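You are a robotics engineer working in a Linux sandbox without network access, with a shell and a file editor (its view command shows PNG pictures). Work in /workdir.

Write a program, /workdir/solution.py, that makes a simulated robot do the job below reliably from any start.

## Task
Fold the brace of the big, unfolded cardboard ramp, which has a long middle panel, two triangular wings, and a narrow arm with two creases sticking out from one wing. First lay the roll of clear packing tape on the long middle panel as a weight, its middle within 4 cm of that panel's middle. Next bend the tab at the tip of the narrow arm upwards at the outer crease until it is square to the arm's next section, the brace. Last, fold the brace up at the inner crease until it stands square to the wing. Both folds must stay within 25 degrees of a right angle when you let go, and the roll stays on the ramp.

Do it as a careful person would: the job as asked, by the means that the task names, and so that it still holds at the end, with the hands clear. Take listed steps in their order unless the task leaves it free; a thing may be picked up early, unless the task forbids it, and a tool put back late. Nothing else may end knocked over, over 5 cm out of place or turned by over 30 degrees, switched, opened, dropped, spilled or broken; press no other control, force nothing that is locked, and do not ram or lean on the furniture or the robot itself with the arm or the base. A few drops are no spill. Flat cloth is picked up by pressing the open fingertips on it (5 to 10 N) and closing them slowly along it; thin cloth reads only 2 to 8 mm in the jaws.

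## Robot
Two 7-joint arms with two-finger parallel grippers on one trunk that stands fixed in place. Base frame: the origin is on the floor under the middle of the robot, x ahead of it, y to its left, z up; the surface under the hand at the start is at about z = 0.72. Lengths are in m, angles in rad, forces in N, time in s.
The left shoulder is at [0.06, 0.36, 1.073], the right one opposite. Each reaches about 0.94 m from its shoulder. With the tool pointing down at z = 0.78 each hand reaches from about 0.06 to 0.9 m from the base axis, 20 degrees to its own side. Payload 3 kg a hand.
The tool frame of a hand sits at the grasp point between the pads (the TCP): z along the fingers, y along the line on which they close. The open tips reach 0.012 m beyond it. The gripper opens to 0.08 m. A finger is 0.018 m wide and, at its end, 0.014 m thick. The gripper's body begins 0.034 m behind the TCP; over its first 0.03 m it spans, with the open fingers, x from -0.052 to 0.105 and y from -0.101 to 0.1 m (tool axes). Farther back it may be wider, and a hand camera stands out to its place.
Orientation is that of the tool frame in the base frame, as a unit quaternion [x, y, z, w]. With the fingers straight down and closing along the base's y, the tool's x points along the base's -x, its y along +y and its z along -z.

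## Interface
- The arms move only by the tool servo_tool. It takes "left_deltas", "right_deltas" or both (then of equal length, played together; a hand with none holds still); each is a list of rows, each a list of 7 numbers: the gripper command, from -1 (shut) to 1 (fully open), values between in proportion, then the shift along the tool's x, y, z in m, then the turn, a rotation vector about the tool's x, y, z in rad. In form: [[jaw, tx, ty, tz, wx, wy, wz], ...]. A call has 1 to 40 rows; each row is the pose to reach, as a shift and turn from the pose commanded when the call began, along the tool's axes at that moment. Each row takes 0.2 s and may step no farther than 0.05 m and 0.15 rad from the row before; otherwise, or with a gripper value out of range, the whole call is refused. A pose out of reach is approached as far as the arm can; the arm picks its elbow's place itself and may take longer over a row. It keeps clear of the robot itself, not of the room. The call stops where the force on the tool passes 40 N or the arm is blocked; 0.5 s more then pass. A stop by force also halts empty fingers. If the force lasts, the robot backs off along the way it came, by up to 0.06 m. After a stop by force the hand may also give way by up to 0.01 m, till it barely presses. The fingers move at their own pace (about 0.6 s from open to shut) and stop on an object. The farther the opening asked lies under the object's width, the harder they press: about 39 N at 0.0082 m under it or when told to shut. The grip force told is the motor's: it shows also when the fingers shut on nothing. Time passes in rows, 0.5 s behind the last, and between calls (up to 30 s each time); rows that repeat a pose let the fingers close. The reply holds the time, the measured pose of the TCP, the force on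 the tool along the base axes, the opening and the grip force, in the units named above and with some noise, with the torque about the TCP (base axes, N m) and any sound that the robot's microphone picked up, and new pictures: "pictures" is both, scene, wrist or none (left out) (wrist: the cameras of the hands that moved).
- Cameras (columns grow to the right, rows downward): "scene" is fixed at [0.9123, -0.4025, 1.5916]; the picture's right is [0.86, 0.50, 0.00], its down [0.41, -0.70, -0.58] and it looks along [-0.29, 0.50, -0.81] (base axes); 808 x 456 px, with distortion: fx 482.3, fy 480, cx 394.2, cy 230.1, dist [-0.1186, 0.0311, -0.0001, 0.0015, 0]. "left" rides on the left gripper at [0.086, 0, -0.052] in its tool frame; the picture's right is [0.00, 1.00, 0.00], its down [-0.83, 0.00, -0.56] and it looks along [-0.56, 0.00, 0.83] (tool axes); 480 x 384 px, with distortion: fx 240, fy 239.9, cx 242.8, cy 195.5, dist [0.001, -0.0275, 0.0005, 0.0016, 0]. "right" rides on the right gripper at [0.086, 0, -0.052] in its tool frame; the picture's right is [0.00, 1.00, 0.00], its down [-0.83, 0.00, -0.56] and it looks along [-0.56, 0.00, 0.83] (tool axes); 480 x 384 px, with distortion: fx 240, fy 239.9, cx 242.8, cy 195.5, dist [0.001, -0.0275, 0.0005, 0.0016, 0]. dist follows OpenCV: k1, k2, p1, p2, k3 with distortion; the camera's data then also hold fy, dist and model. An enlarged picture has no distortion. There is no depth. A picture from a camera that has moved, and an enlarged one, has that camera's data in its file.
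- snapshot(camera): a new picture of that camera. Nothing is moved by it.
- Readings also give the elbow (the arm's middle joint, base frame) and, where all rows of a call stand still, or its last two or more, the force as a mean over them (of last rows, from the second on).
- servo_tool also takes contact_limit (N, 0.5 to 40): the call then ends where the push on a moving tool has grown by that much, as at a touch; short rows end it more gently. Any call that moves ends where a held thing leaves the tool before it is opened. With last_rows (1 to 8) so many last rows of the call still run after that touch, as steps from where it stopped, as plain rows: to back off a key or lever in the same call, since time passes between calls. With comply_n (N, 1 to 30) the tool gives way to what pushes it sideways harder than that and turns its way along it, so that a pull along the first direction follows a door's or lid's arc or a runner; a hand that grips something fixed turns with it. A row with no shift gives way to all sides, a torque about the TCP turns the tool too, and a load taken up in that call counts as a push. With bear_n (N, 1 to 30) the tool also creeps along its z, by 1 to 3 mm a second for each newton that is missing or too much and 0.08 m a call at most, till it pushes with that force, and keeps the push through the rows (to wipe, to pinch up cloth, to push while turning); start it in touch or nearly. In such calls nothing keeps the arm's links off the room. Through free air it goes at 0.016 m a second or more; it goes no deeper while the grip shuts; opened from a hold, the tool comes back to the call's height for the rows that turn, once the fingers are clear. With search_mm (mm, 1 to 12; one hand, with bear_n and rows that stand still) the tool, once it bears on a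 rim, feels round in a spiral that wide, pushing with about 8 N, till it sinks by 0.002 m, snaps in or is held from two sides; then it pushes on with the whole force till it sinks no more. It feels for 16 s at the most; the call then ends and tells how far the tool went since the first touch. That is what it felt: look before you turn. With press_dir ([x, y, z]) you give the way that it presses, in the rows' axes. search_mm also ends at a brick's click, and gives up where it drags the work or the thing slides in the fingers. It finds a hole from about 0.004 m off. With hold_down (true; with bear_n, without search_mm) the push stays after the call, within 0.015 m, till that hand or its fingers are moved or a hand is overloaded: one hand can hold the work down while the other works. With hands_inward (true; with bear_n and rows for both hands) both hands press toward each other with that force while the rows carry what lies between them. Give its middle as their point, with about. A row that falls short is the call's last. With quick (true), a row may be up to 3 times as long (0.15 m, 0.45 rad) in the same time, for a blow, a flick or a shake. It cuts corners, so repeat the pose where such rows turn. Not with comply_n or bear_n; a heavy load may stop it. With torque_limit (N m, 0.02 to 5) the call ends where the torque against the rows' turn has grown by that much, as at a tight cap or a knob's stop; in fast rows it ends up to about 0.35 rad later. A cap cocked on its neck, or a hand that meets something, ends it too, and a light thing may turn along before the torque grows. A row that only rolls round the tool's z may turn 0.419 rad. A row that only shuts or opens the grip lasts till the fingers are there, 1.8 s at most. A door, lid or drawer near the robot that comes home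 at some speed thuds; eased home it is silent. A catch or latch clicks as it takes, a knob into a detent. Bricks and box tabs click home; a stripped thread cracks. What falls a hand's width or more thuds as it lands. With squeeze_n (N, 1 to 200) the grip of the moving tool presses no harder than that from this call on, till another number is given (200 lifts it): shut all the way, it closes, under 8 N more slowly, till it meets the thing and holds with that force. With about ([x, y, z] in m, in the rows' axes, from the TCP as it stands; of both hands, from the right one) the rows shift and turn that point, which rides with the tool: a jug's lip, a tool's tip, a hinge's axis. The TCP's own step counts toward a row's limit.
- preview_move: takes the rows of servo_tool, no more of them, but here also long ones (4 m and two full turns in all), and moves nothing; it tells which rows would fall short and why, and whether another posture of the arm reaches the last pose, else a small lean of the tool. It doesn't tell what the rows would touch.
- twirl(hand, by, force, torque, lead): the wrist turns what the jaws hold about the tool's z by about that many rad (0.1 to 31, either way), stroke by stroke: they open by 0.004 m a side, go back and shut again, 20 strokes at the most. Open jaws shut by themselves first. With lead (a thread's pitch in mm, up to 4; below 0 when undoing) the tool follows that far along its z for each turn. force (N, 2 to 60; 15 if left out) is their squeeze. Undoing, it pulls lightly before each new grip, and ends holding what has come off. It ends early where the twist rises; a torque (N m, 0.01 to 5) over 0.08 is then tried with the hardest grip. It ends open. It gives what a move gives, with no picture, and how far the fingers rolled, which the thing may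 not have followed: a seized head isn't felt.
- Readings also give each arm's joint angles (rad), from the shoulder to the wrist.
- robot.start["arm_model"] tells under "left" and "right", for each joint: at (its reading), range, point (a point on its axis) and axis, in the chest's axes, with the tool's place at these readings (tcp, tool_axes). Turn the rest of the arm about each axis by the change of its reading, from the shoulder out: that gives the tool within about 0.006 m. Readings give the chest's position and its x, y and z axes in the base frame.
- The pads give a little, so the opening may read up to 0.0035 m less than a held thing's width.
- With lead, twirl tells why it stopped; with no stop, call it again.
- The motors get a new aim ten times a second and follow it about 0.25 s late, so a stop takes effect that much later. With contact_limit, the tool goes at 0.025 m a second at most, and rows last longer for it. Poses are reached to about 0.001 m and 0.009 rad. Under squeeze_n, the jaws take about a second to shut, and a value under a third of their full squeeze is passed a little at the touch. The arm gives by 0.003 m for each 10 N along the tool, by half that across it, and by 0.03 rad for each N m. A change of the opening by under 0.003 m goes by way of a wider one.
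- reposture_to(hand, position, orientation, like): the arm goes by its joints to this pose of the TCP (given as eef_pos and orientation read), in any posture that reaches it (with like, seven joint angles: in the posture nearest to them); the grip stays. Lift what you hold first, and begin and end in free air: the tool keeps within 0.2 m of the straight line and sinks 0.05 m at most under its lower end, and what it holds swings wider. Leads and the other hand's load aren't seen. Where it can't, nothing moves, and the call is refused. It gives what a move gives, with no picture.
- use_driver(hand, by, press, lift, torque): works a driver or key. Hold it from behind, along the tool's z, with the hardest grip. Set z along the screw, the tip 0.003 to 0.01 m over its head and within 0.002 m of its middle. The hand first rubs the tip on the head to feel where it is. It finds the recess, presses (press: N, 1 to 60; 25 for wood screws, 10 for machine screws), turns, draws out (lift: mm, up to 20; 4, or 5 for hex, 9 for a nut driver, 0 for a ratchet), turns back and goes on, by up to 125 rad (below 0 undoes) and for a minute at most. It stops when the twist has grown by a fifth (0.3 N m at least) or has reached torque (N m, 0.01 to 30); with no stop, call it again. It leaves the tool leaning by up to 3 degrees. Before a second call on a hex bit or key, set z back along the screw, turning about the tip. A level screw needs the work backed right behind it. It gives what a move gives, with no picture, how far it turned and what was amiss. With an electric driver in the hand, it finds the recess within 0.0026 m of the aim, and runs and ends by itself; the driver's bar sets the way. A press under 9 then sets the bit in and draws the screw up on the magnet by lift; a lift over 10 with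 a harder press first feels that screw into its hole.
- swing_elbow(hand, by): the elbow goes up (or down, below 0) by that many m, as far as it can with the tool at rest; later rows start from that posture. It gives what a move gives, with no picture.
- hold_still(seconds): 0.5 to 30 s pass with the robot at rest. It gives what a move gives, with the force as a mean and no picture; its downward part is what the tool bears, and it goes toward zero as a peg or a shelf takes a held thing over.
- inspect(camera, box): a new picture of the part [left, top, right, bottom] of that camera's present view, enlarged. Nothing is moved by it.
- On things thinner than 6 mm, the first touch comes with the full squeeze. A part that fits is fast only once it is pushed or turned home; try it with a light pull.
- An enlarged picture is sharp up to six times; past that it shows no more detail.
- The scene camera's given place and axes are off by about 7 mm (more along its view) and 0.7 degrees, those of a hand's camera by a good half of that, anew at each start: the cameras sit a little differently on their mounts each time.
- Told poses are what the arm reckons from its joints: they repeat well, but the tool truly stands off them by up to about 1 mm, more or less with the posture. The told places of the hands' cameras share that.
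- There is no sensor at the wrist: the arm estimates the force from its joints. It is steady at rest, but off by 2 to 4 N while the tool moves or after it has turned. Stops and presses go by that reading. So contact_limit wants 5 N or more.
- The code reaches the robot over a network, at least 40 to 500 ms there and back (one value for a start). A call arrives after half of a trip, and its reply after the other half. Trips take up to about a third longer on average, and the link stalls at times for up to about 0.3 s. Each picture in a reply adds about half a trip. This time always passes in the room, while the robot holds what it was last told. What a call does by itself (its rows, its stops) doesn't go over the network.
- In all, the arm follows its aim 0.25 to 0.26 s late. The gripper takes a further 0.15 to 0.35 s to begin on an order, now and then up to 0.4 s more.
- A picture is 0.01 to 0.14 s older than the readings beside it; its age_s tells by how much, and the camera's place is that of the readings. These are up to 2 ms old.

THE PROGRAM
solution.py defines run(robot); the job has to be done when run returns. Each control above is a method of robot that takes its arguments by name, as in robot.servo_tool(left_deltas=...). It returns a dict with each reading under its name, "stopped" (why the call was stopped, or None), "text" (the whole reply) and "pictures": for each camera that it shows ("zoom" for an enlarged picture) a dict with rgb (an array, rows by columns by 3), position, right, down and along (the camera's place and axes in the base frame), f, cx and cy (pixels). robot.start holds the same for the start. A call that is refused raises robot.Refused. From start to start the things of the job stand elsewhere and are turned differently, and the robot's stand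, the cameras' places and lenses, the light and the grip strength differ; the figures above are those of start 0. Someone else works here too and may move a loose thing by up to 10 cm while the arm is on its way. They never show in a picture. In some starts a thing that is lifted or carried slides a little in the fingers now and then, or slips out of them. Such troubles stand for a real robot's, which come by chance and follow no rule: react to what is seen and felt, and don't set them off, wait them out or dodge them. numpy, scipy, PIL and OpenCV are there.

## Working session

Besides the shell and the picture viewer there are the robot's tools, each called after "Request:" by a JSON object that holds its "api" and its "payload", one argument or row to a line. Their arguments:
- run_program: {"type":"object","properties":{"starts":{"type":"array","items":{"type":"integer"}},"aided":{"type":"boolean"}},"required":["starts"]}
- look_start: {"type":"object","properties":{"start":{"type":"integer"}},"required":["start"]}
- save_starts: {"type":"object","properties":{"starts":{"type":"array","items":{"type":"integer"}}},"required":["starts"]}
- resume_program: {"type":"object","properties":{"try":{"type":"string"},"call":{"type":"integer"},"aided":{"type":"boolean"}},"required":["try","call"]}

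Start 0 reads:
clock: 0.0
left_eef_pos: [0.5318, 0.2322, 1.0752]
left_orientation: [0.0, 1.0, 0.0, 0.0]
left_ft_force: [0.0, 0.0, 0.0]
left_moment: [0.0, 0.0, 0.0]
left_width: 0.08
left_gripper_force: 0.1
left_joint angles: [0.15, -0.178, 0.11, 2.26, 0.023, 1.059, 0.248]
left_elbow: [0.083, 0.347, 1.399]
right_eef_pos: [0.6401, -0.2575, 1.02]
right_orientation: [0.0, 1.0, 0.0, 0.0]
right_ft_force: [0.0, 0.0, 0.0]
right_moment: [0.0, 0.0, 0.0]
right_width: 0.08
right_gripper_force: 0.0
right_joint angles: [0.093, 0.173, 0.087, 1.984, -0.017, 0.984, 0.188]
right_elbow: [0.194, -0.3399, 1.37]
chest position: [-0.0001, 0.0, 1.0729]
chest axes: [[1.0, -0.0002, 0.0], [0.0002, 1.0, 0.0], [0.0, 0.0, 1.0]]
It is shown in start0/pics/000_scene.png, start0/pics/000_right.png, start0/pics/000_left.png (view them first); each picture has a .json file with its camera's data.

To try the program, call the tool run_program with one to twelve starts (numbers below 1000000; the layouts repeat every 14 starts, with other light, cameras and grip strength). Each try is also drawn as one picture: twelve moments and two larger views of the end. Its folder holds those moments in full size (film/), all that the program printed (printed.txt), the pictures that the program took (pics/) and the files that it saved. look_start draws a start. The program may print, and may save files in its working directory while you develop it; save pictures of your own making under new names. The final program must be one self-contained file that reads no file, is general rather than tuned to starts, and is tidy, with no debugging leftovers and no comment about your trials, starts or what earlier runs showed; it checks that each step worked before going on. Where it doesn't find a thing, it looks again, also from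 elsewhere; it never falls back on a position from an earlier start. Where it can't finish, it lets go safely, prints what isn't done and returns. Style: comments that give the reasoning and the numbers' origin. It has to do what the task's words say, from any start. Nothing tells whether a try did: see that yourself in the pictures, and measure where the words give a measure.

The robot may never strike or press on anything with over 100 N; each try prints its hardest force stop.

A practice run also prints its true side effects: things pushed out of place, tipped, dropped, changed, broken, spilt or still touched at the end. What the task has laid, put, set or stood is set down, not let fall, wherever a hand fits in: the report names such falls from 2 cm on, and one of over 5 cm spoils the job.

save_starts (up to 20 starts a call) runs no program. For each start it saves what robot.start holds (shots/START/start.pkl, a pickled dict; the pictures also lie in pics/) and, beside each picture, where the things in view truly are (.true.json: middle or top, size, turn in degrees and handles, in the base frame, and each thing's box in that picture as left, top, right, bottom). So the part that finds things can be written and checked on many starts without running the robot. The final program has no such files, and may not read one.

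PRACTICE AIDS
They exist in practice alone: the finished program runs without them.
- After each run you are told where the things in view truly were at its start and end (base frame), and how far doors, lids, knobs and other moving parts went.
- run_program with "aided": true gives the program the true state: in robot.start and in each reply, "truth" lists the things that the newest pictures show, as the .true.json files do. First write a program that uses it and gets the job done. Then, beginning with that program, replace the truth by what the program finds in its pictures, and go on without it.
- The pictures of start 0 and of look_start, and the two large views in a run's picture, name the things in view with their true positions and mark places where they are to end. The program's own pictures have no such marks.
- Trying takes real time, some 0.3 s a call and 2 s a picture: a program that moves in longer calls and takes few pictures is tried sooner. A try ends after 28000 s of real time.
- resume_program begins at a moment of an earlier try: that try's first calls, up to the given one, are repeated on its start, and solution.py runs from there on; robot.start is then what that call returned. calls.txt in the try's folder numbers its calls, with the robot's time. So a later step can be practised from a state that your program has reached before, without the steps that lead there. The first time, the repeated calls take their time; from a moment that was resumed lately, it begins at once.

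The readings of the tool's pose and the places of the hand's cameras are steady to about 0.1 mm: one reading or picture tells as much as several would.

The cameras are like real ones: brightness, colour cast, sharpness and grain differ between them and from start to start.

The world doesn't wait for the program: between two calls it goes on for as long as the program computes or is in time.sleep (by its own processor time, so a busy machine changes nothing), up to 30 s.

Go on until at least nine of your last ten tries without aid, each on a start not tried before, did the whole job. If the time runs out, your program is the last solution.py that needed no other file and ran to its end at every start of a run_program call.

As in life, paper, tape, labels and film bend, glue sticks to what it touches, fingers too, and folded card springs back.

```bash
cd /workdir; ls -laR . | head -50; cat start0/pics/*.json; nproc; free -g
```

```text
.:
total 16
drwxr-xr-x  4 agent agent 4096 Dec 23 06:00 .
drwxr-xr-x 22 root  root  4096 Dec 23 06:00 ..
drwxr-xr-x  2 agent agent 4096 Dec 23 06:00 pics
drwxr-xr-x  3 agent agent 4096 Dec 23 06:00 start0

./pics:
total 8
drwxr-xr-x 2 agent agent 4096 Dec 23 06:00 .
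drwxr-xr-x 4 agent agent 4096 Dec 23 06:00 ..

./start0:
total 12
drwxr-xr-x 3 agent agent 4096 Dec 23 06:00 .
drwxr-xr-x 4 agent agent 4096 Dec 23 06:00 ..
drwxr-xr-x 2 agent agent 4096 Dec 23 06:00 pics

./start0/pics:
total 1056
drwxr-xr-x 2 agent agent   4096 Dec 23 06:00 .
drwxr-xr-x 3 agent agent   4096 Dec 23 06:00 ..
-rw-r--r-- 1 agent agent    274 Jan  1  1970 000_left.json
-rw-r--r-- 1 agent agent 268352 Jan  1  1970 000_left.png
-rw-r--r-- 1 agent agent    272 Jan  1  1970 000_right.json
-rw-r--r-- 1 agent agent 275647 Jan  1  1970 000_right.png
-rw-r--r-- 1 agent agent    277 Jan  1  1970 000_scene.json
-rw-r--r-- 1 agent agent 511048 Jan  1  1970 000_scene.png
{"position": [0.4444, 0.2318, 1.1272], "right": [-0.0005, 1.0, -0.0007], "down": [0.8273, 0.0007, 0.5617], "along": [0.5617, -0.0003, -0.8274], "f": 240.0, "cx": 242.8, "cy": 195.5, "fy": 239.9, "dist": [0.001, -0.0275, 0.0005, 0.0016, 0], "model": "radial", "age_s": 0.035}{"position": [0.5542, -0.2579, 1.0718], "right": [0.0001, 1.0, -0.0013], "down": [0.827, 0.0006, 0.5622], "along": [0.5622, -0.0011, -0.827], "f": 240.0, "cx": 242.8, "cy": 195.5, "fy": 239.9, "dist": [0.001, -0.0275, 0.0005, 0.0016, 0], "model": "radial", "age_s": 0.042}{"position": [0.9123, -0.4025, 1.5916], "right": [0.8649, 0.5019, 0.0], "down": [0.4078, -0.7028, -0.5828], "along": [-0.2925, 0.5041, -0.8126], "f": 482.3, "cx": 394.2, "cy": 230.1, "fy": 480.0, "dist": [-0.1186, 0.0311, -0.0001, 0.0015, 0], "model": "radial", "age_s": 0.038}2
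               total        used        free      shared  buff/cache   available
Mem:               3           0           3           0           0           3
Swap:              0           0           0
```

View /workdir/start0/pics/000_scene.png

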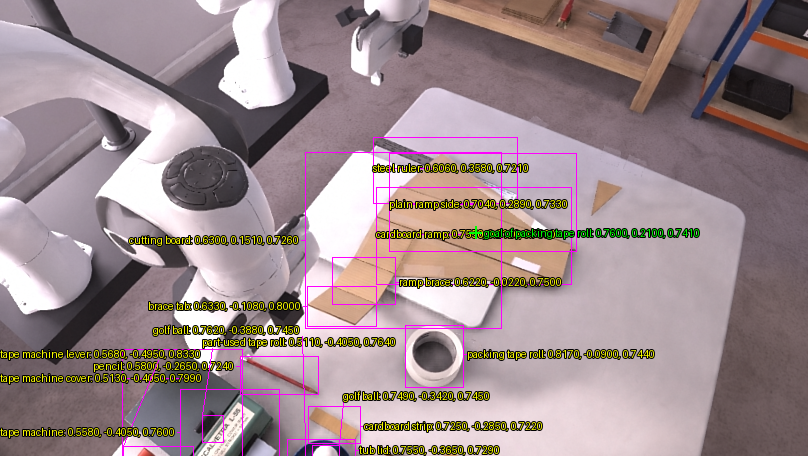

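View /workdir/start0/pics/000_right.png

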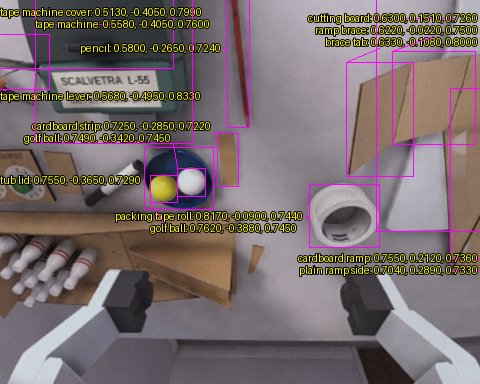

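View /workdir/start0/pics/000_left.png

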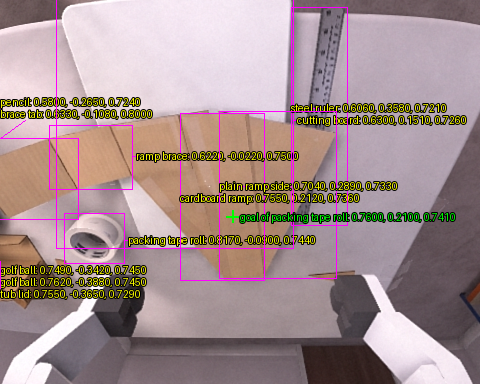

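Request:
{"api": "save_starts", "payload": {
  "starts": [0,1,2,3,4,5,6,7,8,9,10,11,12,13]
}}

```text
shots/0: start.pkl, pics/000_scene.true.json, pics/000_right.true.json, pics/000_left.true.json
shots/1: start.pkl, pics/000_scene.true.json, pics/000_right.true.json, pics/000_left.true.json
shots/2: start.pkl, pics/000_scene.true.json, pics/000_right.true.json, pics/000_left.true.json
shots/3: start.pkl, pics/000_scene.true.json, pics/000_right.true.json, pics/000_left.true.json
shots/4: start.pkl, pics/000_scene.true.json, pics/000_right.true.json, pics/000_left.true.json
shots/5: start.pkl, pics/000_scene.true.json, pics/000_right.true.json, pics/000_left.true.json
shots/6: start.pkl, pics/000_scene.true.json, pics/000_right.true.json, pics/000_left.true.json
shots/7: start.pkl, pics/000_scene.true.json, pics/000_right.true.json, pics/000_left.true.json
shots/8: start.pkl, pics/000_scene.true.json, pics/000_right.true.json, pics/000_left.true.json
shots/9: start.pkl, pics/000_scene.true.json, pics/000_right.true.json, pics/000_left.true.json
shots/10: start.pkl, pics/000_scene.true.json, pics/000_right.true.json, pics/000_left.true.json
shots/11: start.pkl, pics/000_scene.true.json, pics/000_right.true.json, pics/000_left.true.json
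shots/12: start.pkl, pics/000_scene.true.json, pics/000_right.true.json, pics/000_left.true.json
shots/13: start.pkl, pics/000_scene.true.json, pics/000_right.true.json, pics/000_left.true.json
```

```bash
cd /workdir; ls -R shots/0; cat shots/0/pics/000_scene.true.json; python3 -c "
import pickle
d=pickle.load(open('shots/0/start.pkl','rb'))
for k,v in d.items():
    if k=='pictures':
        for c,p in v.items(): print(c,{kk:(vv if kk!='rgb' else vv.shape) for kk,vv in p.items()})
    else: print(k,v)
"; python3 -c "import cv2,scipy,numpy,sys;print(cv2.__version__,scipy.__version__,numpy.__version__,sys.version)"; pip list 2>/dev/null
```

```text
shots/0:
pics
start.pkl

shots/0/pics:
000_left.json
000_left.png
000_left.true.json
000_right.json
000_right.png
000_right.true.json
000_scene.json
000_scene.png
000_scene.true.json
{"time_s": 0.0, "things": [{"name": "packing tape roll", "centre": [0.817, -0.09, 0.744], "size": [0.105, 0.105, 0.048], "yaw": -96.0, "tilt": 0, "foot_top_z": [0.72, 0.768], "box": [405, 325, 463, 387]}, {"name": "cardboard ramp", "centre": [0.755, 0.212, 0.736], "size": [0.102, 0.422, 0.003], "yaw": -83.0, "tilt": 0, "foot_top_z": [0.735, 0.738], "box": [376, 187, 571, 284]}, {"name": "brace tab", "centre": [0.633, -0.108, 0.8], "handles": [[0.636, -0.141, 0.828]], "moves": "turns", "axis": [-0.99, -0.12, 0.0], "pivot": [0.627, -0.067, 0.766], "now": 24.0, "shut_open": [0.0, 90.0], "box": [307, 286, 376, 326]}, {"name": "ramp brace", "centre": [0.622, -0.022, 0.75], "handles": [[0.585, -0.045, 0.756]], "moves": "turns", "axis": [-0.99, -0.12, 0.0], "pivot": [0.616, 0.024, 0.738], "now": 16.8, "shut_open": [0.0, 90.0], "box": [332, 257, 395, 304]}, {"name": "tape machine cover", "centre": [0.513, -0.405, 0.799], "handles": [[0.563, -0.405, 0.81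]], "moves": "turns", "axis": [0.0, -1.0, 0.0], "pivot": [0.44, -0.405, 0.8], "now": -0.0, "shut_open": [0.0, 105.0], "box": [122, 349, 242, 469]}, {"name": "pencil", "centre": [0.58, -0.265, 0.724], "size": [0.172, 0.008, 0.008], "yaw": 7.0, "tilt": 0, "foot_top_z": [0.72, 0.728], "box": [240, 356, 318, 394]}, {"name": "golf ball", "centre": [0.749, -0.342, 0.745], "size": [0.043, 0.043, 0.043], "yaw": -90.0, "tilt": 0, "foot_top_z": [0.724, 0.767], "box": [312, 445, 339, 472]}, {"name": "tape machine lever", "centre": [0.568, -0.495, 0.833], "handles": [[0.555, -0.509, 0.878]], "moves": "turns", "axis": [0.0, 1.0, 0.0], "pivot": [0.585, -0.484, 0.77], "now": -0.0, "shut_open": [0.0, 65.0], "box": [123, 446, 193, 475]}, {"name": "cardboard strip", "centre": [0.725, -0.285, 0.722], "size": [0.09, 0.024, 0.003], "yaw": 3.0, "tilt": 0, "foot_top_z": [0.72, 0.723], "box": [308, 406, 360, 443]}, {"name": "tape machine", "centre": [0.558, -0.405, 0.76], "size": [0.144, 0.237, 0.08], "yaw": -90.0, "tilt": 0, "foot_top_z": [0.72, 0.8], "box": [180, 389, 279, 478]}, {"name": "part-used tape roll", "centre": [0.511, -0.405, 0.764], "size": [0.099, 0.099, 0.048], "yaw": -60.0, "tilt": 0, "foot_top_z": [0.74, 0.788], "box": [202, 415, 223, 442]}, {"name": "golf ball", "centre": [0.762, -0.388, 0.745], "size": [0.043, 0.043, 0.043], "yaw": -90.0, "tilt": 0, "foot_top_z": [0.724, 0.767], "box": [306, 474, 326, 479]}, {"name": "tub lid", "centre": [0.755, -0.365, 0.729], "size": [0.11, 0.108, 0.018], "yaw": -90.0, "tilt": 0, "foot_top_z": [0.72, 0.738], "box": [287, 439, 355, 480]}, {"name": "cutting board", "centre": [0.63, 0.151, 0.726], "size": [0.314, 0.46, 0.012], "yaw": -88.0, "tilt": 0, "foot_top_z": [0.72, 0.731], "box": [305, 152, 501, 328]}, {"name": "steel ruler", "centre":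 [0.606, 0.358, 0.721], "size": [0.383, 0.032, 0.002], "yaw": -180.0, "tilt": 0, "foot_top_z": [0.72, 0.722], "box": [373, 137, 517, 203]}, {"name": "plain ramp side", "centre": [0.704, 0.289, 0.733], "handles": [[0.634, 0.368, 0.733]], "moves": "turns", "axis": [0.99, 0.12, 0.0], "pivot": [0.743, 0.262, 0.735], "now": -0.0, "shut_open": [0.0, 90.0], "box": [389, 153, 576, 251]}]}stopped None
text clock: 0.0
left_eef_pos: [0.5318, 0.2322, 1.0752]
left_orientation: [0.0, 1.0, 0.0, 0.0]
left_ft_force: [0.0, 0.0, 0.0]
left_moment: [0.0, 0.0, 0.0]
left_width: 0.08
left_gripper_force: 0.1
left_joint angles: [0.15, -0.178, 0.11, 2.26, 0.023, 1.059, 0.248]
left_elbow: [0.083, 0.347, 1.399]
right_eef_pos: [0.6401, -0.2575, 1.02]
right_orientation: [0.0, 1.0, 0.0, 0.0]
right_ft_force: [0.0, 0.0, 0.0]
right_moment: [0.0, 0.0, 0.0]
right_width: 0.08
right_gripper_force: 0.0
right_joint angles: [0.093, 0.173, 0.087, 1.984, -0.017, 0.984, 0.188]
right_elbow: [0.194, -0.3399, 1.37]
chest position: [-0.0001, 0.0, 1.0729]
chest axes: [[1.0, -0.0002, 0.0], [0.0002, 1.0, 0.0], [0.0, 0.0, 1.0]]
clock 0.0
left_eef_pos [0.5318, 0.2322, 1.0752]
left_orientation [0.0, 1.0, 0.0, 0.0]
left_ft_force [0.0, 0.0, 0.0]
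left_moment [0.0, 0.0, 0.0]
left_width 0.08
left_gripper_force 0.1
left_joint angles [0.15, -0.178, 0.11, 2.26, 0.023, 1.059, 0.248]
left_elbow [0.083, 0.347, 1.399]
right_eef_pos [0.6401, -0.2575, 1.02]
right_orientation [0.0, 1.0, 0.0, 0.0]
right_ft_force [0.0, 0.0, 0.0]
right_moment [0.0, 0.0, 0.0]
right_width 0.08
right_gripper_force 0.0
right_joint angles [0.093, 0.173, 0.087, 1.984, -0.017, 0.984, 0.188]
right_elbow [0.194, -0.3399, 1.37]
chest position [-0.0001, 0.0, 1.0729]
chest axes [[1.0, -0.0002, 0.0], [0.0002, 1.0, 0.0], [0.0, 0.0, 1.0]]
scene {'position': array([ 0.9123, -0.4025,  1.5916]), 'right': array([0.8649, 0.5019, 0.    ]), 'down': array([ 0.4078, -0.7028, -0.5828]), 'along': array([-0.2925,  0.5041, -0.8126]), 'f': 482.3, 'cx': 394.2, 'cy': 230.1, 'fy': 480.0, 'dist': array([-1.186e-01,  3.110e-02, -1.000e-04,  1.500e-03,  0.000e+00]), 'model': 'radial', 'age_s': 0.038, 'rgb': (456, 808, 3)}
right {'position': array([ 0.5542, -0.2579,  1.0718]), 'right': array([ 1.0e-04,  1.0e+00, -1.3e-03]), 'down': array([8.270e-01, 6.000e-04, 5.622e-01]), 'along': array([ 0.5622, -0.0011, -0.827 ]), 'f': 240.0, 'cx': 242.8, 'cy': 195.5, 'fy': 239.9, 'dist': array([ 0.001 , -0.0275,  0.0005,  0.0016,  0.    ]), 'model': 'radial', 'age_s': 0.042, 'rgb': (384, 480, 3)}
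left {'position': array([0.4444, 0.2318, 1.1272]), 'right': array([-5.e-04,  1.e+00, -7.e-04]), 'down': array([8.273e-01, 7.000e-04, 5.617e-01]), 'along': array([ 5.617e-01, -3.000e-04, -8.274e-01]), 'f': 240.0, 'cx': 242.8, 'cy': 195.5, 'fy': 239.9, 'dist': array([ 0.001 , -0.0275,  0.0005,  0.0016,  0.    ]), 'model': 'radial', 'age_s': 0.035, 'rgb': (384, 480, 3)}
arm_model {'left': {'at': [0.15045, -0.17802, 0.10926, 2.25968, 0.02234, 1.05907, 0.24731], 'range': [[-2.86234, 2.86234], [-1.72788, 1.72788], [-2.86234, 2.86234], [0.10472, 3.03687], [-2.86234, 2.86234], [-0.57596, 3.12414], [-3.64774, 2.07694]], 'point': [[0.06, 0.36, 0.0], [0.06, 0.36, 0.0], [0.0047, 0.3684, 0.311], [0.0831, 0.3474, 0.3255], [0.4465, 0.2538, 0.2093], [0.4465, 0.2538, 0.2093], [0.5318, 0.2323, 0.1023]], 'axis': [[0.0, 0.0, -1.0], [0.1499, 0.9887, 0.0], [0.175, -0.0265, -0.9842], [0.2551, 0.9667, 0.0193], [-0.8453, 0.2133, 0.4898], [0.2446, 0.9696, -0.0002], [0.0002, 0.0002, 1.0]], 'slides': [False, False, False, False, False, False, False], 'tcp': [0.5318, 0.2323, 0.0023], 'tool_axes': [[-1.0, -0.0003, 0.0002], [-0.0003, 1.0, -0.0002], [-0.0002, -0.0002, -1.0]]}, 'right': {'at': [0.09163, 0.17279, 0.08727, 1.98392, -0.01798, 0.98506, 0.18762], 'range': [[-2.86234, 2.86234], [-1.72788, 1.72788], [-2.86234, 2.86234], [0.10472, 3.03687], [-2.86234, 2.86234], [-0.57596, 3.12414], [-3.64774, 2.07694]], 'point': [[0.06, -0.36, 0.0], [0.06, -0.36, 0.0], [0.1141, -0.355, 0.3113], [0.1941, -0.3404, 0.2972], [0.5536, -0.2737, 0.1538], [0.5536, -0.2737, 0.1538], [0.6401, -0.2573, 0.0468]], 'axis': [[0.0, 0.0, 1.0], [-0.0916, 0.9958, 0.0], [0.1712, 0.0157, 0.9851], [-0.1768, 0.9841, 0.015], [0.8189, 0.1555, -0.5524], [-0.1866, 0.9824, -0.0001], [0.0004, 0.0, -1.0]], 'slides': [False, False, False, False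, False, False, False], 'tcp': [0.6401, -0.2572, -0.0532], 'tool_axes': [[-1.0, 0.0, -0.0004], [0.0, 1.0, 0.0], [0.0004, 0.0, -1.0]]}}
4.12.0 1.16.1 2.3.5 3.13.15 (main, Aug  5 2026, 12:25:43) [GCC 15.3.0]
```

```bash
cd /workdir; mkdir -p dev; cat > dev/sheet.py <<'E'
import pickle,json,cv2,numpy as np,sys
ims=[]
for s in range(14):
    d=pickle.load(open(f'shots/{s}/start.pkl','rb'))
    im=d['pictures']['scene']['rgb'][:,:,::-1].copy()
    cv2.putText(im,str(s),(10,30),0,1,(0,255,255),2)
    ims.append(im)
    T=json.load(open(f'shots/{s}/pics/000_scene.true.json'))['things']
    print('start',s,'L',d['left_eef_pos'],'R',d['right_eef_pos'],'chest',d['chest position'],d['chest axes'][0],'cam',d['pictures']['scene']['position'])
    for t in T:
        if t['name'] in('packing tape roll','cardboard ramp','brace tab','ramp brace','cutting board','plain ramp side'):
            print('   ',{k:v for k,v in t.items() if k not in('box','moves','shut_open')})
for k in range(0,14,4):
    g=ims[k:k+4]
    while len(g)<4:g.append(g[0]*0)
    cv2.imwrite(f'dev/sheet{k//4}.png',np.vstack([np.hstack(g[:2]),np.hstack(g[2:])]))
E
python3 dev/sheet.py
```

```text
start 0 L [0.5318, 0.2322, 1.0752] R [0.6401, -0.2575, 1.02] chest [-0.0001, 0.0, 1.0729] [1.0, -0.0002, 0.0] cam [ 0.9123 -0.4025  1.5916]
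    {'name': 'packing tape roll', 'centre': [0.817, -0.09, 0.744], 'size': [0.105, 0.105, 0.048], 'yaw': -96.0, 'tilt': 0, 'foot_top_z': [0.72, 0.768]}
    {'name': 'cardboard ramp', 'centre': [0.755, 0.212, 0.736], 'size': [0.102, 0.422, 0.003], 'yaw': -83.0, 'tilt': 0, 'foot_top_z': [0.735, 0.738]}
    {'name': 'brace tab', 'centre': [0.633, -0.108, 0.8], 'handles': [[0.636, -0.141, 0.828]], 'axis': [-0.99, -0.12, 0.0], 'pivot': [0.627, -0.067, 0.766], 'now': 24.0}
    {'name': 'ramp brace', 'centre': [0.622, -0.022, 0.75], 'handles': [[0.585, -0.045, 0.756]], 'axis': [-0.99, -0.12, 0.0], 'pivot': [0.616, 0.024, 0.738], 'now': 16.8}
    {'name': 'cutting board', 'centre': [0.63, 0.151, 0.726], 'size': [0.314, 0.46, 0.012], 'yaw': -88.0, 'tilt': 0, 'foot_top_z': [0.72, 0.731]}
    {'name': 'plain ramp side', 'centre': [0.704, 0.289, 0.733], 'handles': [[0.634, 0.368, 0.733]], 'axis': [0.99, 0.12, 0.0], 'pivot': [0.743, 0.262, 0.735], 'now': -0.0}
start 1 L [0.5528, 0.2112, 1.0223] R [0.625, -0.1719, 1.019] chest [-0.0, 0.0001, 1.0731] [1.0, -0.0002, 0.0] cam [0.0824 0.6441 1.3112]
    {'name': 'packing tape roll', 'centre': [0.68, -0.05, 0.744], 'size': [0.105, 0.105, 0.048], 'yaw': -98.0, 'tilt': 0, 'foot_top_z': [0.72, 0.768]}
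    {'name': 'cardboard ramp', 'centre': [0.655, 0.262, 0.736], 'size': [0.102, 0.422, 0.003], 'yaw': -83.0, 'tilt': 0, 'foot_top_z': [0.735, 0.738]}
    {'name': 'brace tab', 'centre': [0.533, -0.058, 0.8], 'handles': [[0.536, -0.091, 0.828]], 'axis': [-0.99, -0.12, 0.0], 'pivot': [0.527, -0.017, 0.766], 'now': 24.0}
    {'name': 'ramp brace', 'centre': [0.522, 0.028, 0.75], 'handles': [[0.485, 0.005, 0.756]], 'axis': [-0.99, -0.12, 0.0], 'pivot': [0.516, 0.074, 0.738], 'now': 16.8}
    {'name': 'cutting board', 'centre': [0.53, 0.201, 0.726], 'size': [0.314, 0.46, 0.012], 'yaw': -88.0, 'tilt': 0, 'foot_top_z': [0.72, 0.731]}
    {'name': 'plain ramp side', 'centre': [0.604, 0.339, 0.733], 'handles': [[0.534, 0.418, 0.733]], 'axis': [0.99, 0.12, 0.0], 'pivot': [0.643, 0.312, 0.735], 'now': -0.0}
start 2 L [0.5099, 0.1672, 1.0255] R [0.49, -0.2765, 1.0249] chest [0.0002, 0.0001, 1.0731] [1.0, -0.0002, 0.0] cam [1.1317 0.5008 1.3319]
    {'name': 'packing tape roll', 'centre': [0.785, -0.129, 0.744], 'size': [0.105, 0.105, 0.048], 'yaw': 174.0, 'tilt': 0, 'foot_top_z': [0.72, 0.768]}
    {'name': 'cardboard ramp', 'centre': [0.705, 0.212, 0.736], 'size': [0.102, 0.422, 0.003], 'yaw': -83.0, 'tilt': 0, 'foot_top_z': [0.735, 0.738]}
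    {'name': 'brace tab', 'centre': [0.583, -0.108, 0.8], 'handles': [[0.586, -0.141, 0.828]], 'axis': [-0.99, -0.12, 0.0], 'pivot': [0.577, -0.067, 0.766], 'now': 24.0}
    {'name': 'ramp brace', 'centre': [0.572, -0.022, 0.75], 'handles': [[0.535, -0.045, 0.756]], 'axis': [-0.99, -0.12, 0.0], 'pivot': [0.566, 0.024, 0.738], 'now': 16.8}
    {'name': 'cutting board', 'centre': [0.58, 0.151, 0.726], 'size': [0.314, 0.46, 0.012], 'yaw': -88.0, 'tilt': 0, 'foot_top_z': [0.72, 0.731]}
    {'name': 'plain ramp side', 'centre': [0.654, 0.289, 0.733], 'handles': [[0.584, 0.368, 0.733]], 'axis': [0.99, 0.12, 0.0], 'pivot': [0.693, 0.262, 0.735], 'now': -0.0}
start 3 L [0.6099, 0.2778, 1.0505] R [0.5901, -0.2682, 1.0201] chest [-0.0001, 0.0, 1.073] [1.0, -0.0002, 0.0] cam [ 1.2069 -0.2817  1.412 ]
    {'name': 'packing tape roll', 'centre': [0.81, -0.119, 0.744], 'size': [0.105, 0.105, 0.048], 'yaw': -30.0, 'tilt': 0, 'foot_top_z': [0.72, 0.768]}
    {'name': 'cardboard ramp', 'centre': [0.705, 0.212, 0.736], 'size': [0.102, 0.422, 0.003], 'yaw': -83.0, 'tilt': 0, 'foot_top_z': [0.735, 0.738]}
    {'name': 'brace tab', 'centre': [0.583, -0.108, 0.8], 'handles': [[0.586, -0.141, 0.828]], 'axis': [-0.99, -0.12, 0.0], 'pivot': [0.577, -0.067, 0.766], 'now': 24.0}
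    {'name': 'ramp brace', 'centre': [0.572, -0.022, 0.75], 'handles': [[0.535, -0.045, 0.756]], 'axis': [-0.99, -0.12, 0.0], 'pivot': [0.566, 0.024, 0.738], 'now': 16.8}
    {'name': 'plain ramp side', 'centre': [0.654, 0.289, 0.733], 'handles': [[0.584, 0.368, 0.733]], 'axis': [0.99, 0.12, 0.0], 'pivot': [0.693, 0.262, 0.735], 'now': -0.0}
    {'name': 'cutting board', 'centre': [0.58, 0.151, 0.726], 'size': [0.314, 0.46, 0.012], 'yaw': -88.0, 'tilt': 0, 'foot_top_z': [0.72, 0.731]}
start 4 L [0.5177, 0.1475, 1.0136] R [0.5876, -0.3377, 1.0493] chest [0.0001, 0.0, 1.0729] [1.0, -0.0002, 0.0] cam [ 1.152  -0.5567  1.3576]
    {'name': 'packing tape roll', 'centre': [0.862, -0.153, 0.744], 'size': [0.105, 0.105, 0.048], 'yaw': -87.0, 'tilt': 0, 'foot_top_z': [0.72, 0.768]}
    {'name': 'cardboard ramp', 'centre': [0.755, 0.162, 0.736], 'size': [0.102, 0.422, 0.003], 'yaw': -83.0, 'tilt': 0, 'foot_top_z': [0.735, 0.738]}
    {'name': 'brace tab', 'centre': [0.633, -0.158, 0.8], 'handles': [[0.636, -0.191, 0.828]], 'axis': [-0.99, -0.12, 0.0], 'pivot': [0.627, -0.117, 0.766], 'now': 24.0}
    {'name': 'ramp brace', 'centre': [0.622, -0.072, 0.75], 'handles': [[0.585, -0.095, 0.756]], 'axis': [-0.99, -0.12, 0.0], 'pivot': [0.616, -0.026, 0.738], 'now': 16.8}
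    {'name': 'cutting board', 'centre': [0.63, 0.101, 0.726], 'size': [0.314, 0.46, 0.012], 'yaw': -88.0, 'tilt': 0, 'foot_top_z': [0.72, 0.731]}
    {'name': 'plain ramp side', 'centre': [0.704, 0.239, 0.733], 'handles': [[0.634, 0.318, 0.733]], 'axis': [0.99, 0.12, 0.0], 'pivot': [0.743, 0.212, 0.735], 'now': -0.0}
start 5 L [0.5315, 0.1937, 1.0325] R [0.5087, -0.35, 1.0197] chest [0.0001, -0.0002, 1.0732] [1.0, 0.0, 0.0] cam [1.1017 0.3546 1.401 ]
    {'name': 'packing tape roll', 'centre': [0.709, -0.148, 0.744], 'size': [0.105, 0.105, 0.048], 'yaw': -16.0, 'tilt': 0, 'foot_top_z': [0.72, 0.768]}
    {'name': 'cardboard ramp', 'centre': [0.655, 0.162, 0.736], 'size': [0.102, 0.422, 0.003], 'yaw': -83.0, 'tilt': 0, 'foot_top_z': [0.735, 0.738]}
    {'name': 'brace tab', 'centre': [0.533, -0.158, 0.8], 'handles': [[0.536, -0.191, 0.828]], 'axis': [-0.99, -0.12, 0.0], 'pivot': [0.527, -0.117, 0.766], 'now': 24.0}
    {'name': 'ramp brace', 'centre': [0.522, -0.072, 0.75], 'handles': [[0.485, -0.095, 0.756]], 'axis': [-0.99, -0.12, 0.0], 'pivot': [0.516, -0.026, 0.738], 'now': 16.8}
    {'name': 'plain ramp side', 'centre': [0.604, 0.239, 0.733], 'handles': [[0.534, 0.318, 0.733]], 'axis': [0.99, 0.12, 0.0], 'pivot': [0.643, 0.212, 0.735], 'now': -0.0}
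    {'name': 'cutting board', 'centre': [0.53, 0.102, 0.726], 'size': [0.314, 0.46, 0.012], 'yaw': -87.0, 'tilt': 0, 'foot_top_z': [0.72, 0.731]}
start 6 L [0.4814, 0.1943, 1.0945] R [0.5408, -0.2681, 1.0578] chest [-0.0001, -0.0, 1.0731] [1.0, -0.0002, 0.0] cam [1.4442 0.0698 1.7715]
    {'name': 'packing tape roll', 'centre': [0.846, -0.117, 0.744], 'size': [0.105, 0.105, 0.048], 'yaw': -47.0, 'tilt': 0, 'foot_top_z': [0.72, 0.768]}
    {'name': 'cardboard ramp', 'centre': [0.705, 0.212, 0.736], 'size': [0.102, 0.422, 0.003], 'yaw': -83.0, 'tilt': 0, 'foot_top_z': [0.735, 0.738]}
    {'name': 'brace tab', 'centre': [0.583, -0.108, 0.8], 'handles': [[0.586, -0.141, 0.828]], 'axis': [-0.99, -0.12, 0.0], 'pivot': [0.577, -0.067, 0.766], 'now': 24.0}
    {'name': 'ramp brace', 'centre': [0.572, -0.022, 0.75], 'handles': [[0.535, -0.045, 0.756]], 'axis': [-0.99, -0.12, 0.0], 'pivot': [0.566, 0.024, 0.738], 'now': 16.8}
    {'name': 'cutting board', 'centre': [0.58, 0.151, 0.726], 'size': [0.314, 0.46, 0.012], 'yaw': -88.0, 'tilt': 0, 'foot_top_z': [0.72, 0.731]}
    {'name': 'plain ramp side', 'centre': [0.654, 0.289, 0.733], 'handles': [[0.584, 0.368, 0.733]], 'axis': [0.99, 0.12, 0.0], 'pivot': [0.693, 0.262, 0.735], 'now': -0.0}
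start 7 L [0.5525, 0.1843, 1.0713] R [0.5203, -0.258, 1.0811] chest [-0.0001, 0.0, 1.0729] [1.0, -0.0002, 0.0] cam [ 1.3136 -0.1311  1.3083]
    {'name': 'packing tape roll', 'centre': [0.766, -0.173, 0.744], 'size': [0.105, 0.105, 0.048], 'yaw': -55.0, 'tilt': 0, 'foot_top_z': [0.72, 0.768]}
    {'name': 'cardboard ramp', 'centre': [0.705, 0.162, 0.736], 'size': [0.102, 0.422, 0.003], 'yaw': -83.0, 'tilt': 0, 'foot_top_z': [0.735, 0.738]}
    {'name': 'brace tab', 'centre': [0.583, -0.158, 0.8], 'handles': [[0.586, -0.191, 0.828]], 'axis': [-0.99, -0.12, 0.0], 'pivot': [0.577, -0.117, 0.766], 'now': 24.0}
    {'name': 'ramp brace', 'centre': [0.572, -0.072, 0.75], 'handles': [[0.535, -0.095, 0.756]], 'axis': [-0.99, -0.12, 0.0], 'pivot': [0.566, -0.026, 0.738], 'now': 16.8}
    {'name': 'cutting board', 'centre': [0.58, 0.101, 0.726], 'size': [0.314, 0.46, 0.012], 'yaw': -88.0, 'tilt': 0, 'foot_top_z': [0.72, 0.731]}
    {'name': 'plain ramp side', 'centre': [0.654, 0.239, 0.733], 'handles': [[0.584, 0.318, 0.733]], 'axis': [0.99, 0.12, 0.0], 'pivot': [0.693, 0.212, 0.735], 'now': -0.0}
start 8 L [0.6438, 0.1394, 1.0566] R [0.5297, -0.2726, 1.0092] chest [0.0001, -0.0001, 1.0729] [1.0, -0.0002, 0.0] cam [ 1.1873 -0.3645  1.4991]
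    {'name': 'packing tape roll', 'centre': [0.896, -0.202, 0.744], 'size': [0.105, 0.105, 0.048], 'yaw': 6.0, 'tilt': 0, 'foot_top_z': [0.72, 0.768]}
    {'name': 'cardboard ramp', 'centre': [0.755, 0.162, 0.736], 'size': [0.102, 0.422, 0.003], 'yaw': -83.0, 'tilt': 0, 'foot_top_z': [0.735, 0.738]}
    {'name': 'brace tab', 'centre': [0.633, -0.158, 0.8], 'handles': [[0.636, -0.191, 0.828]], 'axis': [-0.99, -0.12, 0.0], 'pivot': [0.627, -0.117, 0.766], 'now': 24.0}
    {'name': 'ramp brace', 'centre': [0.622, -0.072, 0.75], 'handles': [[0.585, -0.095, 0.756]], 'axis': [-0.99, -0.12, 0.0], 'pivot': [0.616, -0.026, 0.738], 'now': 16.8}
    {'name': 'cutting board', 'centre': [0.63, 0.101, 0.726], 'size': [0.314, 0.46, 0.012], 'yaw': -88.0, 'tilt': 0, 'foot_top_z': [0.72, 0.731]}
    {'name': 'plain ramp side', 'centre': [0.704, 0.239, 0.733], 'handles': [[0.634, 0.318, 0.733]], 'axis': [0.99, 0.12, 0.0], 'pivot': [0.743, 0.212, 0.735], 'now': -0.0}
start 9 L [0.6223, 0.1584, 1.0807] R [0.5759, -0.2358, 1.0442] chest [-0.0001, 0.0001, 1.0731] [1.0, -0.0002, 0.0] cam [ 1.2379 -0.0904  1.3719]
    {'name': 'packing tape roll', 'centre': [0.719, -0.185, 0.744], 'size': [0.105, 0.105, 0.048], 'yaw': 78.0, 'tilt': 0, 'foot_top_z': [0.72, 0.768]}
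    {'name': 'cardboard ramp', 'centre': [0.655, 0.212, 0.736], 'size': [0.102, 0.422, 0.003], 'yaw': -83.0, 'tilt': 0, 'foot_top_z': [0.735, 0.738]}
    {'name': 'brace tab', 'centre': [0.533, -0.108, 0.8], 'handles': [[0.536, -0.141, 0.828]], 'axis': [-0.99, -0.12, 0.0], 'pivot': [0.527, -0.067, 0.766], 'now': 24.0}
    {'name': 'ramp brace', 'centre': [0.522, -0.022, 0.75], 'handles': [[0.485, -0.045, 0.756]], 'axis': [-0.99, -0.12, 0.0], 'pivot': [0.516, 0.024, 0.738], 'now': 16.8}
    {'name': 'cutting board', 'centre': [0.53, 0.151, 0.726], 'size': [0.314, 0.46, 0.012], 'yaw': -88.0, 'tilt': 0, 'foot_top_z': [0.72, 0.731]}
start 10 L [0.635, 0.217, 1.0141] R [0.5091, -0.3, 1.0191] chest [0.0001, 0.0, 1.073] [1.0, -0.0002, 0.0] cam [1.1172 0.2006 1.4819]
    {'name': 'packing tape roll', 'centre': [0.75, -0.154, 0.744], 'size': [0.105, 0.105, 0.048], 'yaw': 103.0, 'tilt': 0, 'foot_top_z': [0.72, 0.768]}
    {'name': 'cardboard ramp', 'centre': [0.655, 0.162, 0.736], 'size': [0.102, 0.422, 0.003], 'yaw': -83.0, 'tilt': 0, 'foot_top_z': [0.735, 0.738]}
    {'name': 'brace tab', 'centre': [0.533, -0.158, 0.8], 'handles': [[0.536, -0.191, 0.828]], 'axis': [-0.99, -0.12, 0.0], 'pivot': [0.527, -0.117, 0.766], 'now': 24.0}
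    {'name': 'ramp brace', 'centre': [0.522, -0.072, 0.75], 'handles': [[0.485, -0.095, 0.756]], 'axis': [-0.99, -0.12, 0.0], 'pivot': [0.516, -0.026, 0.738], 'now': 16.8}
    {'name': 'plain ramp side', 'centre': [0.604, 0.239, 0.733], 'handles': [[0.534, 0.318, 0.733]], 'axis': [0.99, 0.12, 0.0], 'pivot': [0.643, 0.212, 0.735], 'now': -0.0}
    {'name': 'cutting board', 'centre': [0.53, 0.101, 0.726], 'size': [0.314, 0.46, 0.012], 'yaw': -88.0, 'tilt': 0, 'foot_top_z': [0.72, 0.731]}
start 11 L [0.529, 0.1723, 1.0241] R [0.5779, -0.2605, 1.0788] chest [0.0001, -0.0, 1.0732] [1.0, -0.0002, 0.0] cam [1.3121 0.0056 1.3506]
    {'name': 'packing tape roll', 'centre': [0.823, -0.133, 0.744], 'size': [0.105, 0.105, 0.048], 'yaw': 2.0, 'tilt': 0, 'foot_top_z': [0.72, 0.768]}
    {'name': 'cardboard ramp', 'centre': [0.705, 0.212, 0.736], 'size': [0.102, 0.422, 0.003], 'yaw': -83.0, 'tilt': 0, 'foot_top_z': [0.735, 0.738]}
    {'name': 'brace tab', 'centre': [0.583, -0.108, 0.8], 'handles': [[0.586, -0.141, 0.828]], 'axis': [-0.99, -0.12, 0.0], 'pivot': [0.577, -0.067, 0.766], 'now': 24.0}
    {'name': 'ramp brace', 'centre': [0.572, -0.022, 0.75], 'handles': [[0.535, -0.045, 0.756]], 'axis': [-0.99, -0.12, 0.0], 'pivot': [0.566, 0.024, 0.738], 'now': 16.8}
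    {'name': 'cutting board', 'centre': [0.58, 0.151, 0.726], 'size': [0.314, 0.46, 0.012], 'yaw': -88.0, 'tilt': 0, 'foot_top_z': [0.72, 0.731]}
    {'name': 'plain ramp side', 'centre': [0.654, 0.289, 0.733], 'handles': [[0.584, 0.368, 0.733]], 'axis': [0.99, 0.12, 0.0], 'pivot': [0.693, 0.262, 0.735], 'now': -0.0}
start 12 L [0.5219, 0.2132, 1.091] R [0.5904, -0.2321, 1.0081] chest [-0.0, 0.0001, 1.0731] [1.0, 0.0, 0.0] cam [1.1707 0.4913 1.3931]
    {'name': 'packing tape roll', 'centre': [0.845, -0.174, 0.744], 'size': [0.105, 0.105, 0.048], 'yaw': 76.0, 'tilt': 0, 'foot_top_z': [0.72, 0.768]}
    {'name': 'cardboard ramp', 'centre': [0.755, 0.212, 0.736], 'size': [0.102, 0.422, 0.003], 'yaw': -83.0, 'tilt': 0, 'foot_top_z': [0.735, 0.738]}
    {'name': 'brace tab', 'centre': [0.633, -0.108, 0.8], 'handles': [[0.636, -0.141, 0.828]], 'axis': [-0.99, -0.12, 0.0], 'pivot': [0.627, -0.067, 0.766], 'now': 24.0}
    {'name': 'ramp brace', 'centre': [0.622, -0.022, 0.75], 'handles': [[0.585, -0.045, 0.756]], 'axis': [-0.99, -0.12, 0.0], 'pivot': [0.616, 0.024, 0.738], 'now': 16.8}
    {'name': 'cutting board', 'centre': [0.63, 0.152, 0.726], 'size': [0.314, 0.46, 0.012], 'yaw': -87.0, 'tilt': 0, 'foot_top_z': [0.72, 0.731]}
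start 13 L [0.6615, 0.2126, 0.9967] R [0.4126, -0.3073, 1.0464] chest [-0.0001, -0.0, 1.0731] [1.0, -0.0002, 0.0] cam [ 0.9874 -0.4031  1.5351]
    {'name': 'packing tape roll', 'centre': [0.726, -0.234, 0.744], 'size': [0.105, 0.105, 0.048], 'yaw': 114.0, 'tilt': 0, 'foot_top_z': [0.72, 0.768]}
    {'name': 'cardboard ramp', 'centre': [0.655, 0.162, 0.736], 'size': [0.102, 0.422, 0.003], 'yaw': -83.0, 'tilt': 0, 'foot_top_z': [0.735, 0.738]}
    {'name': 'brace tab', 'centre': [0.533, -0.158, 0.8], 'handles': [[0.536, -0.191, 0.828]], 'axis': [-0.99, -0.12, 0.0], 'pivot': [0.527, -0.117, 0.766], 'now': 24.0}
    {'name': 'ramp brace', 'centre': [0.522, -0.072, 0.75], 'handles': [[0.485, -0.095, 0.756]], 'axis': [-0.99, -0.12, 0.0], 'pivot': [0.516, -0.026, 0.738], 'now': 16.8}
    {'name': 'plain ramp side', 'centre': [0.604, 0.239, 0.733], 'handles': [[0.534, 0.318, 0.733]], 'axis': [0.99, 0.12, 0.0], 'pivot': [0.643, 0.212, 0.735], 'now': -0.0}
    {'name': 'cutting board', 'centre': [0.53, 0.101, 0.726], 'size': [0.314, 0.46, 0.012], 'yaw': -88.0, 'tilt': 0, 'foot_top_z': [0.72, 0.731]}
```

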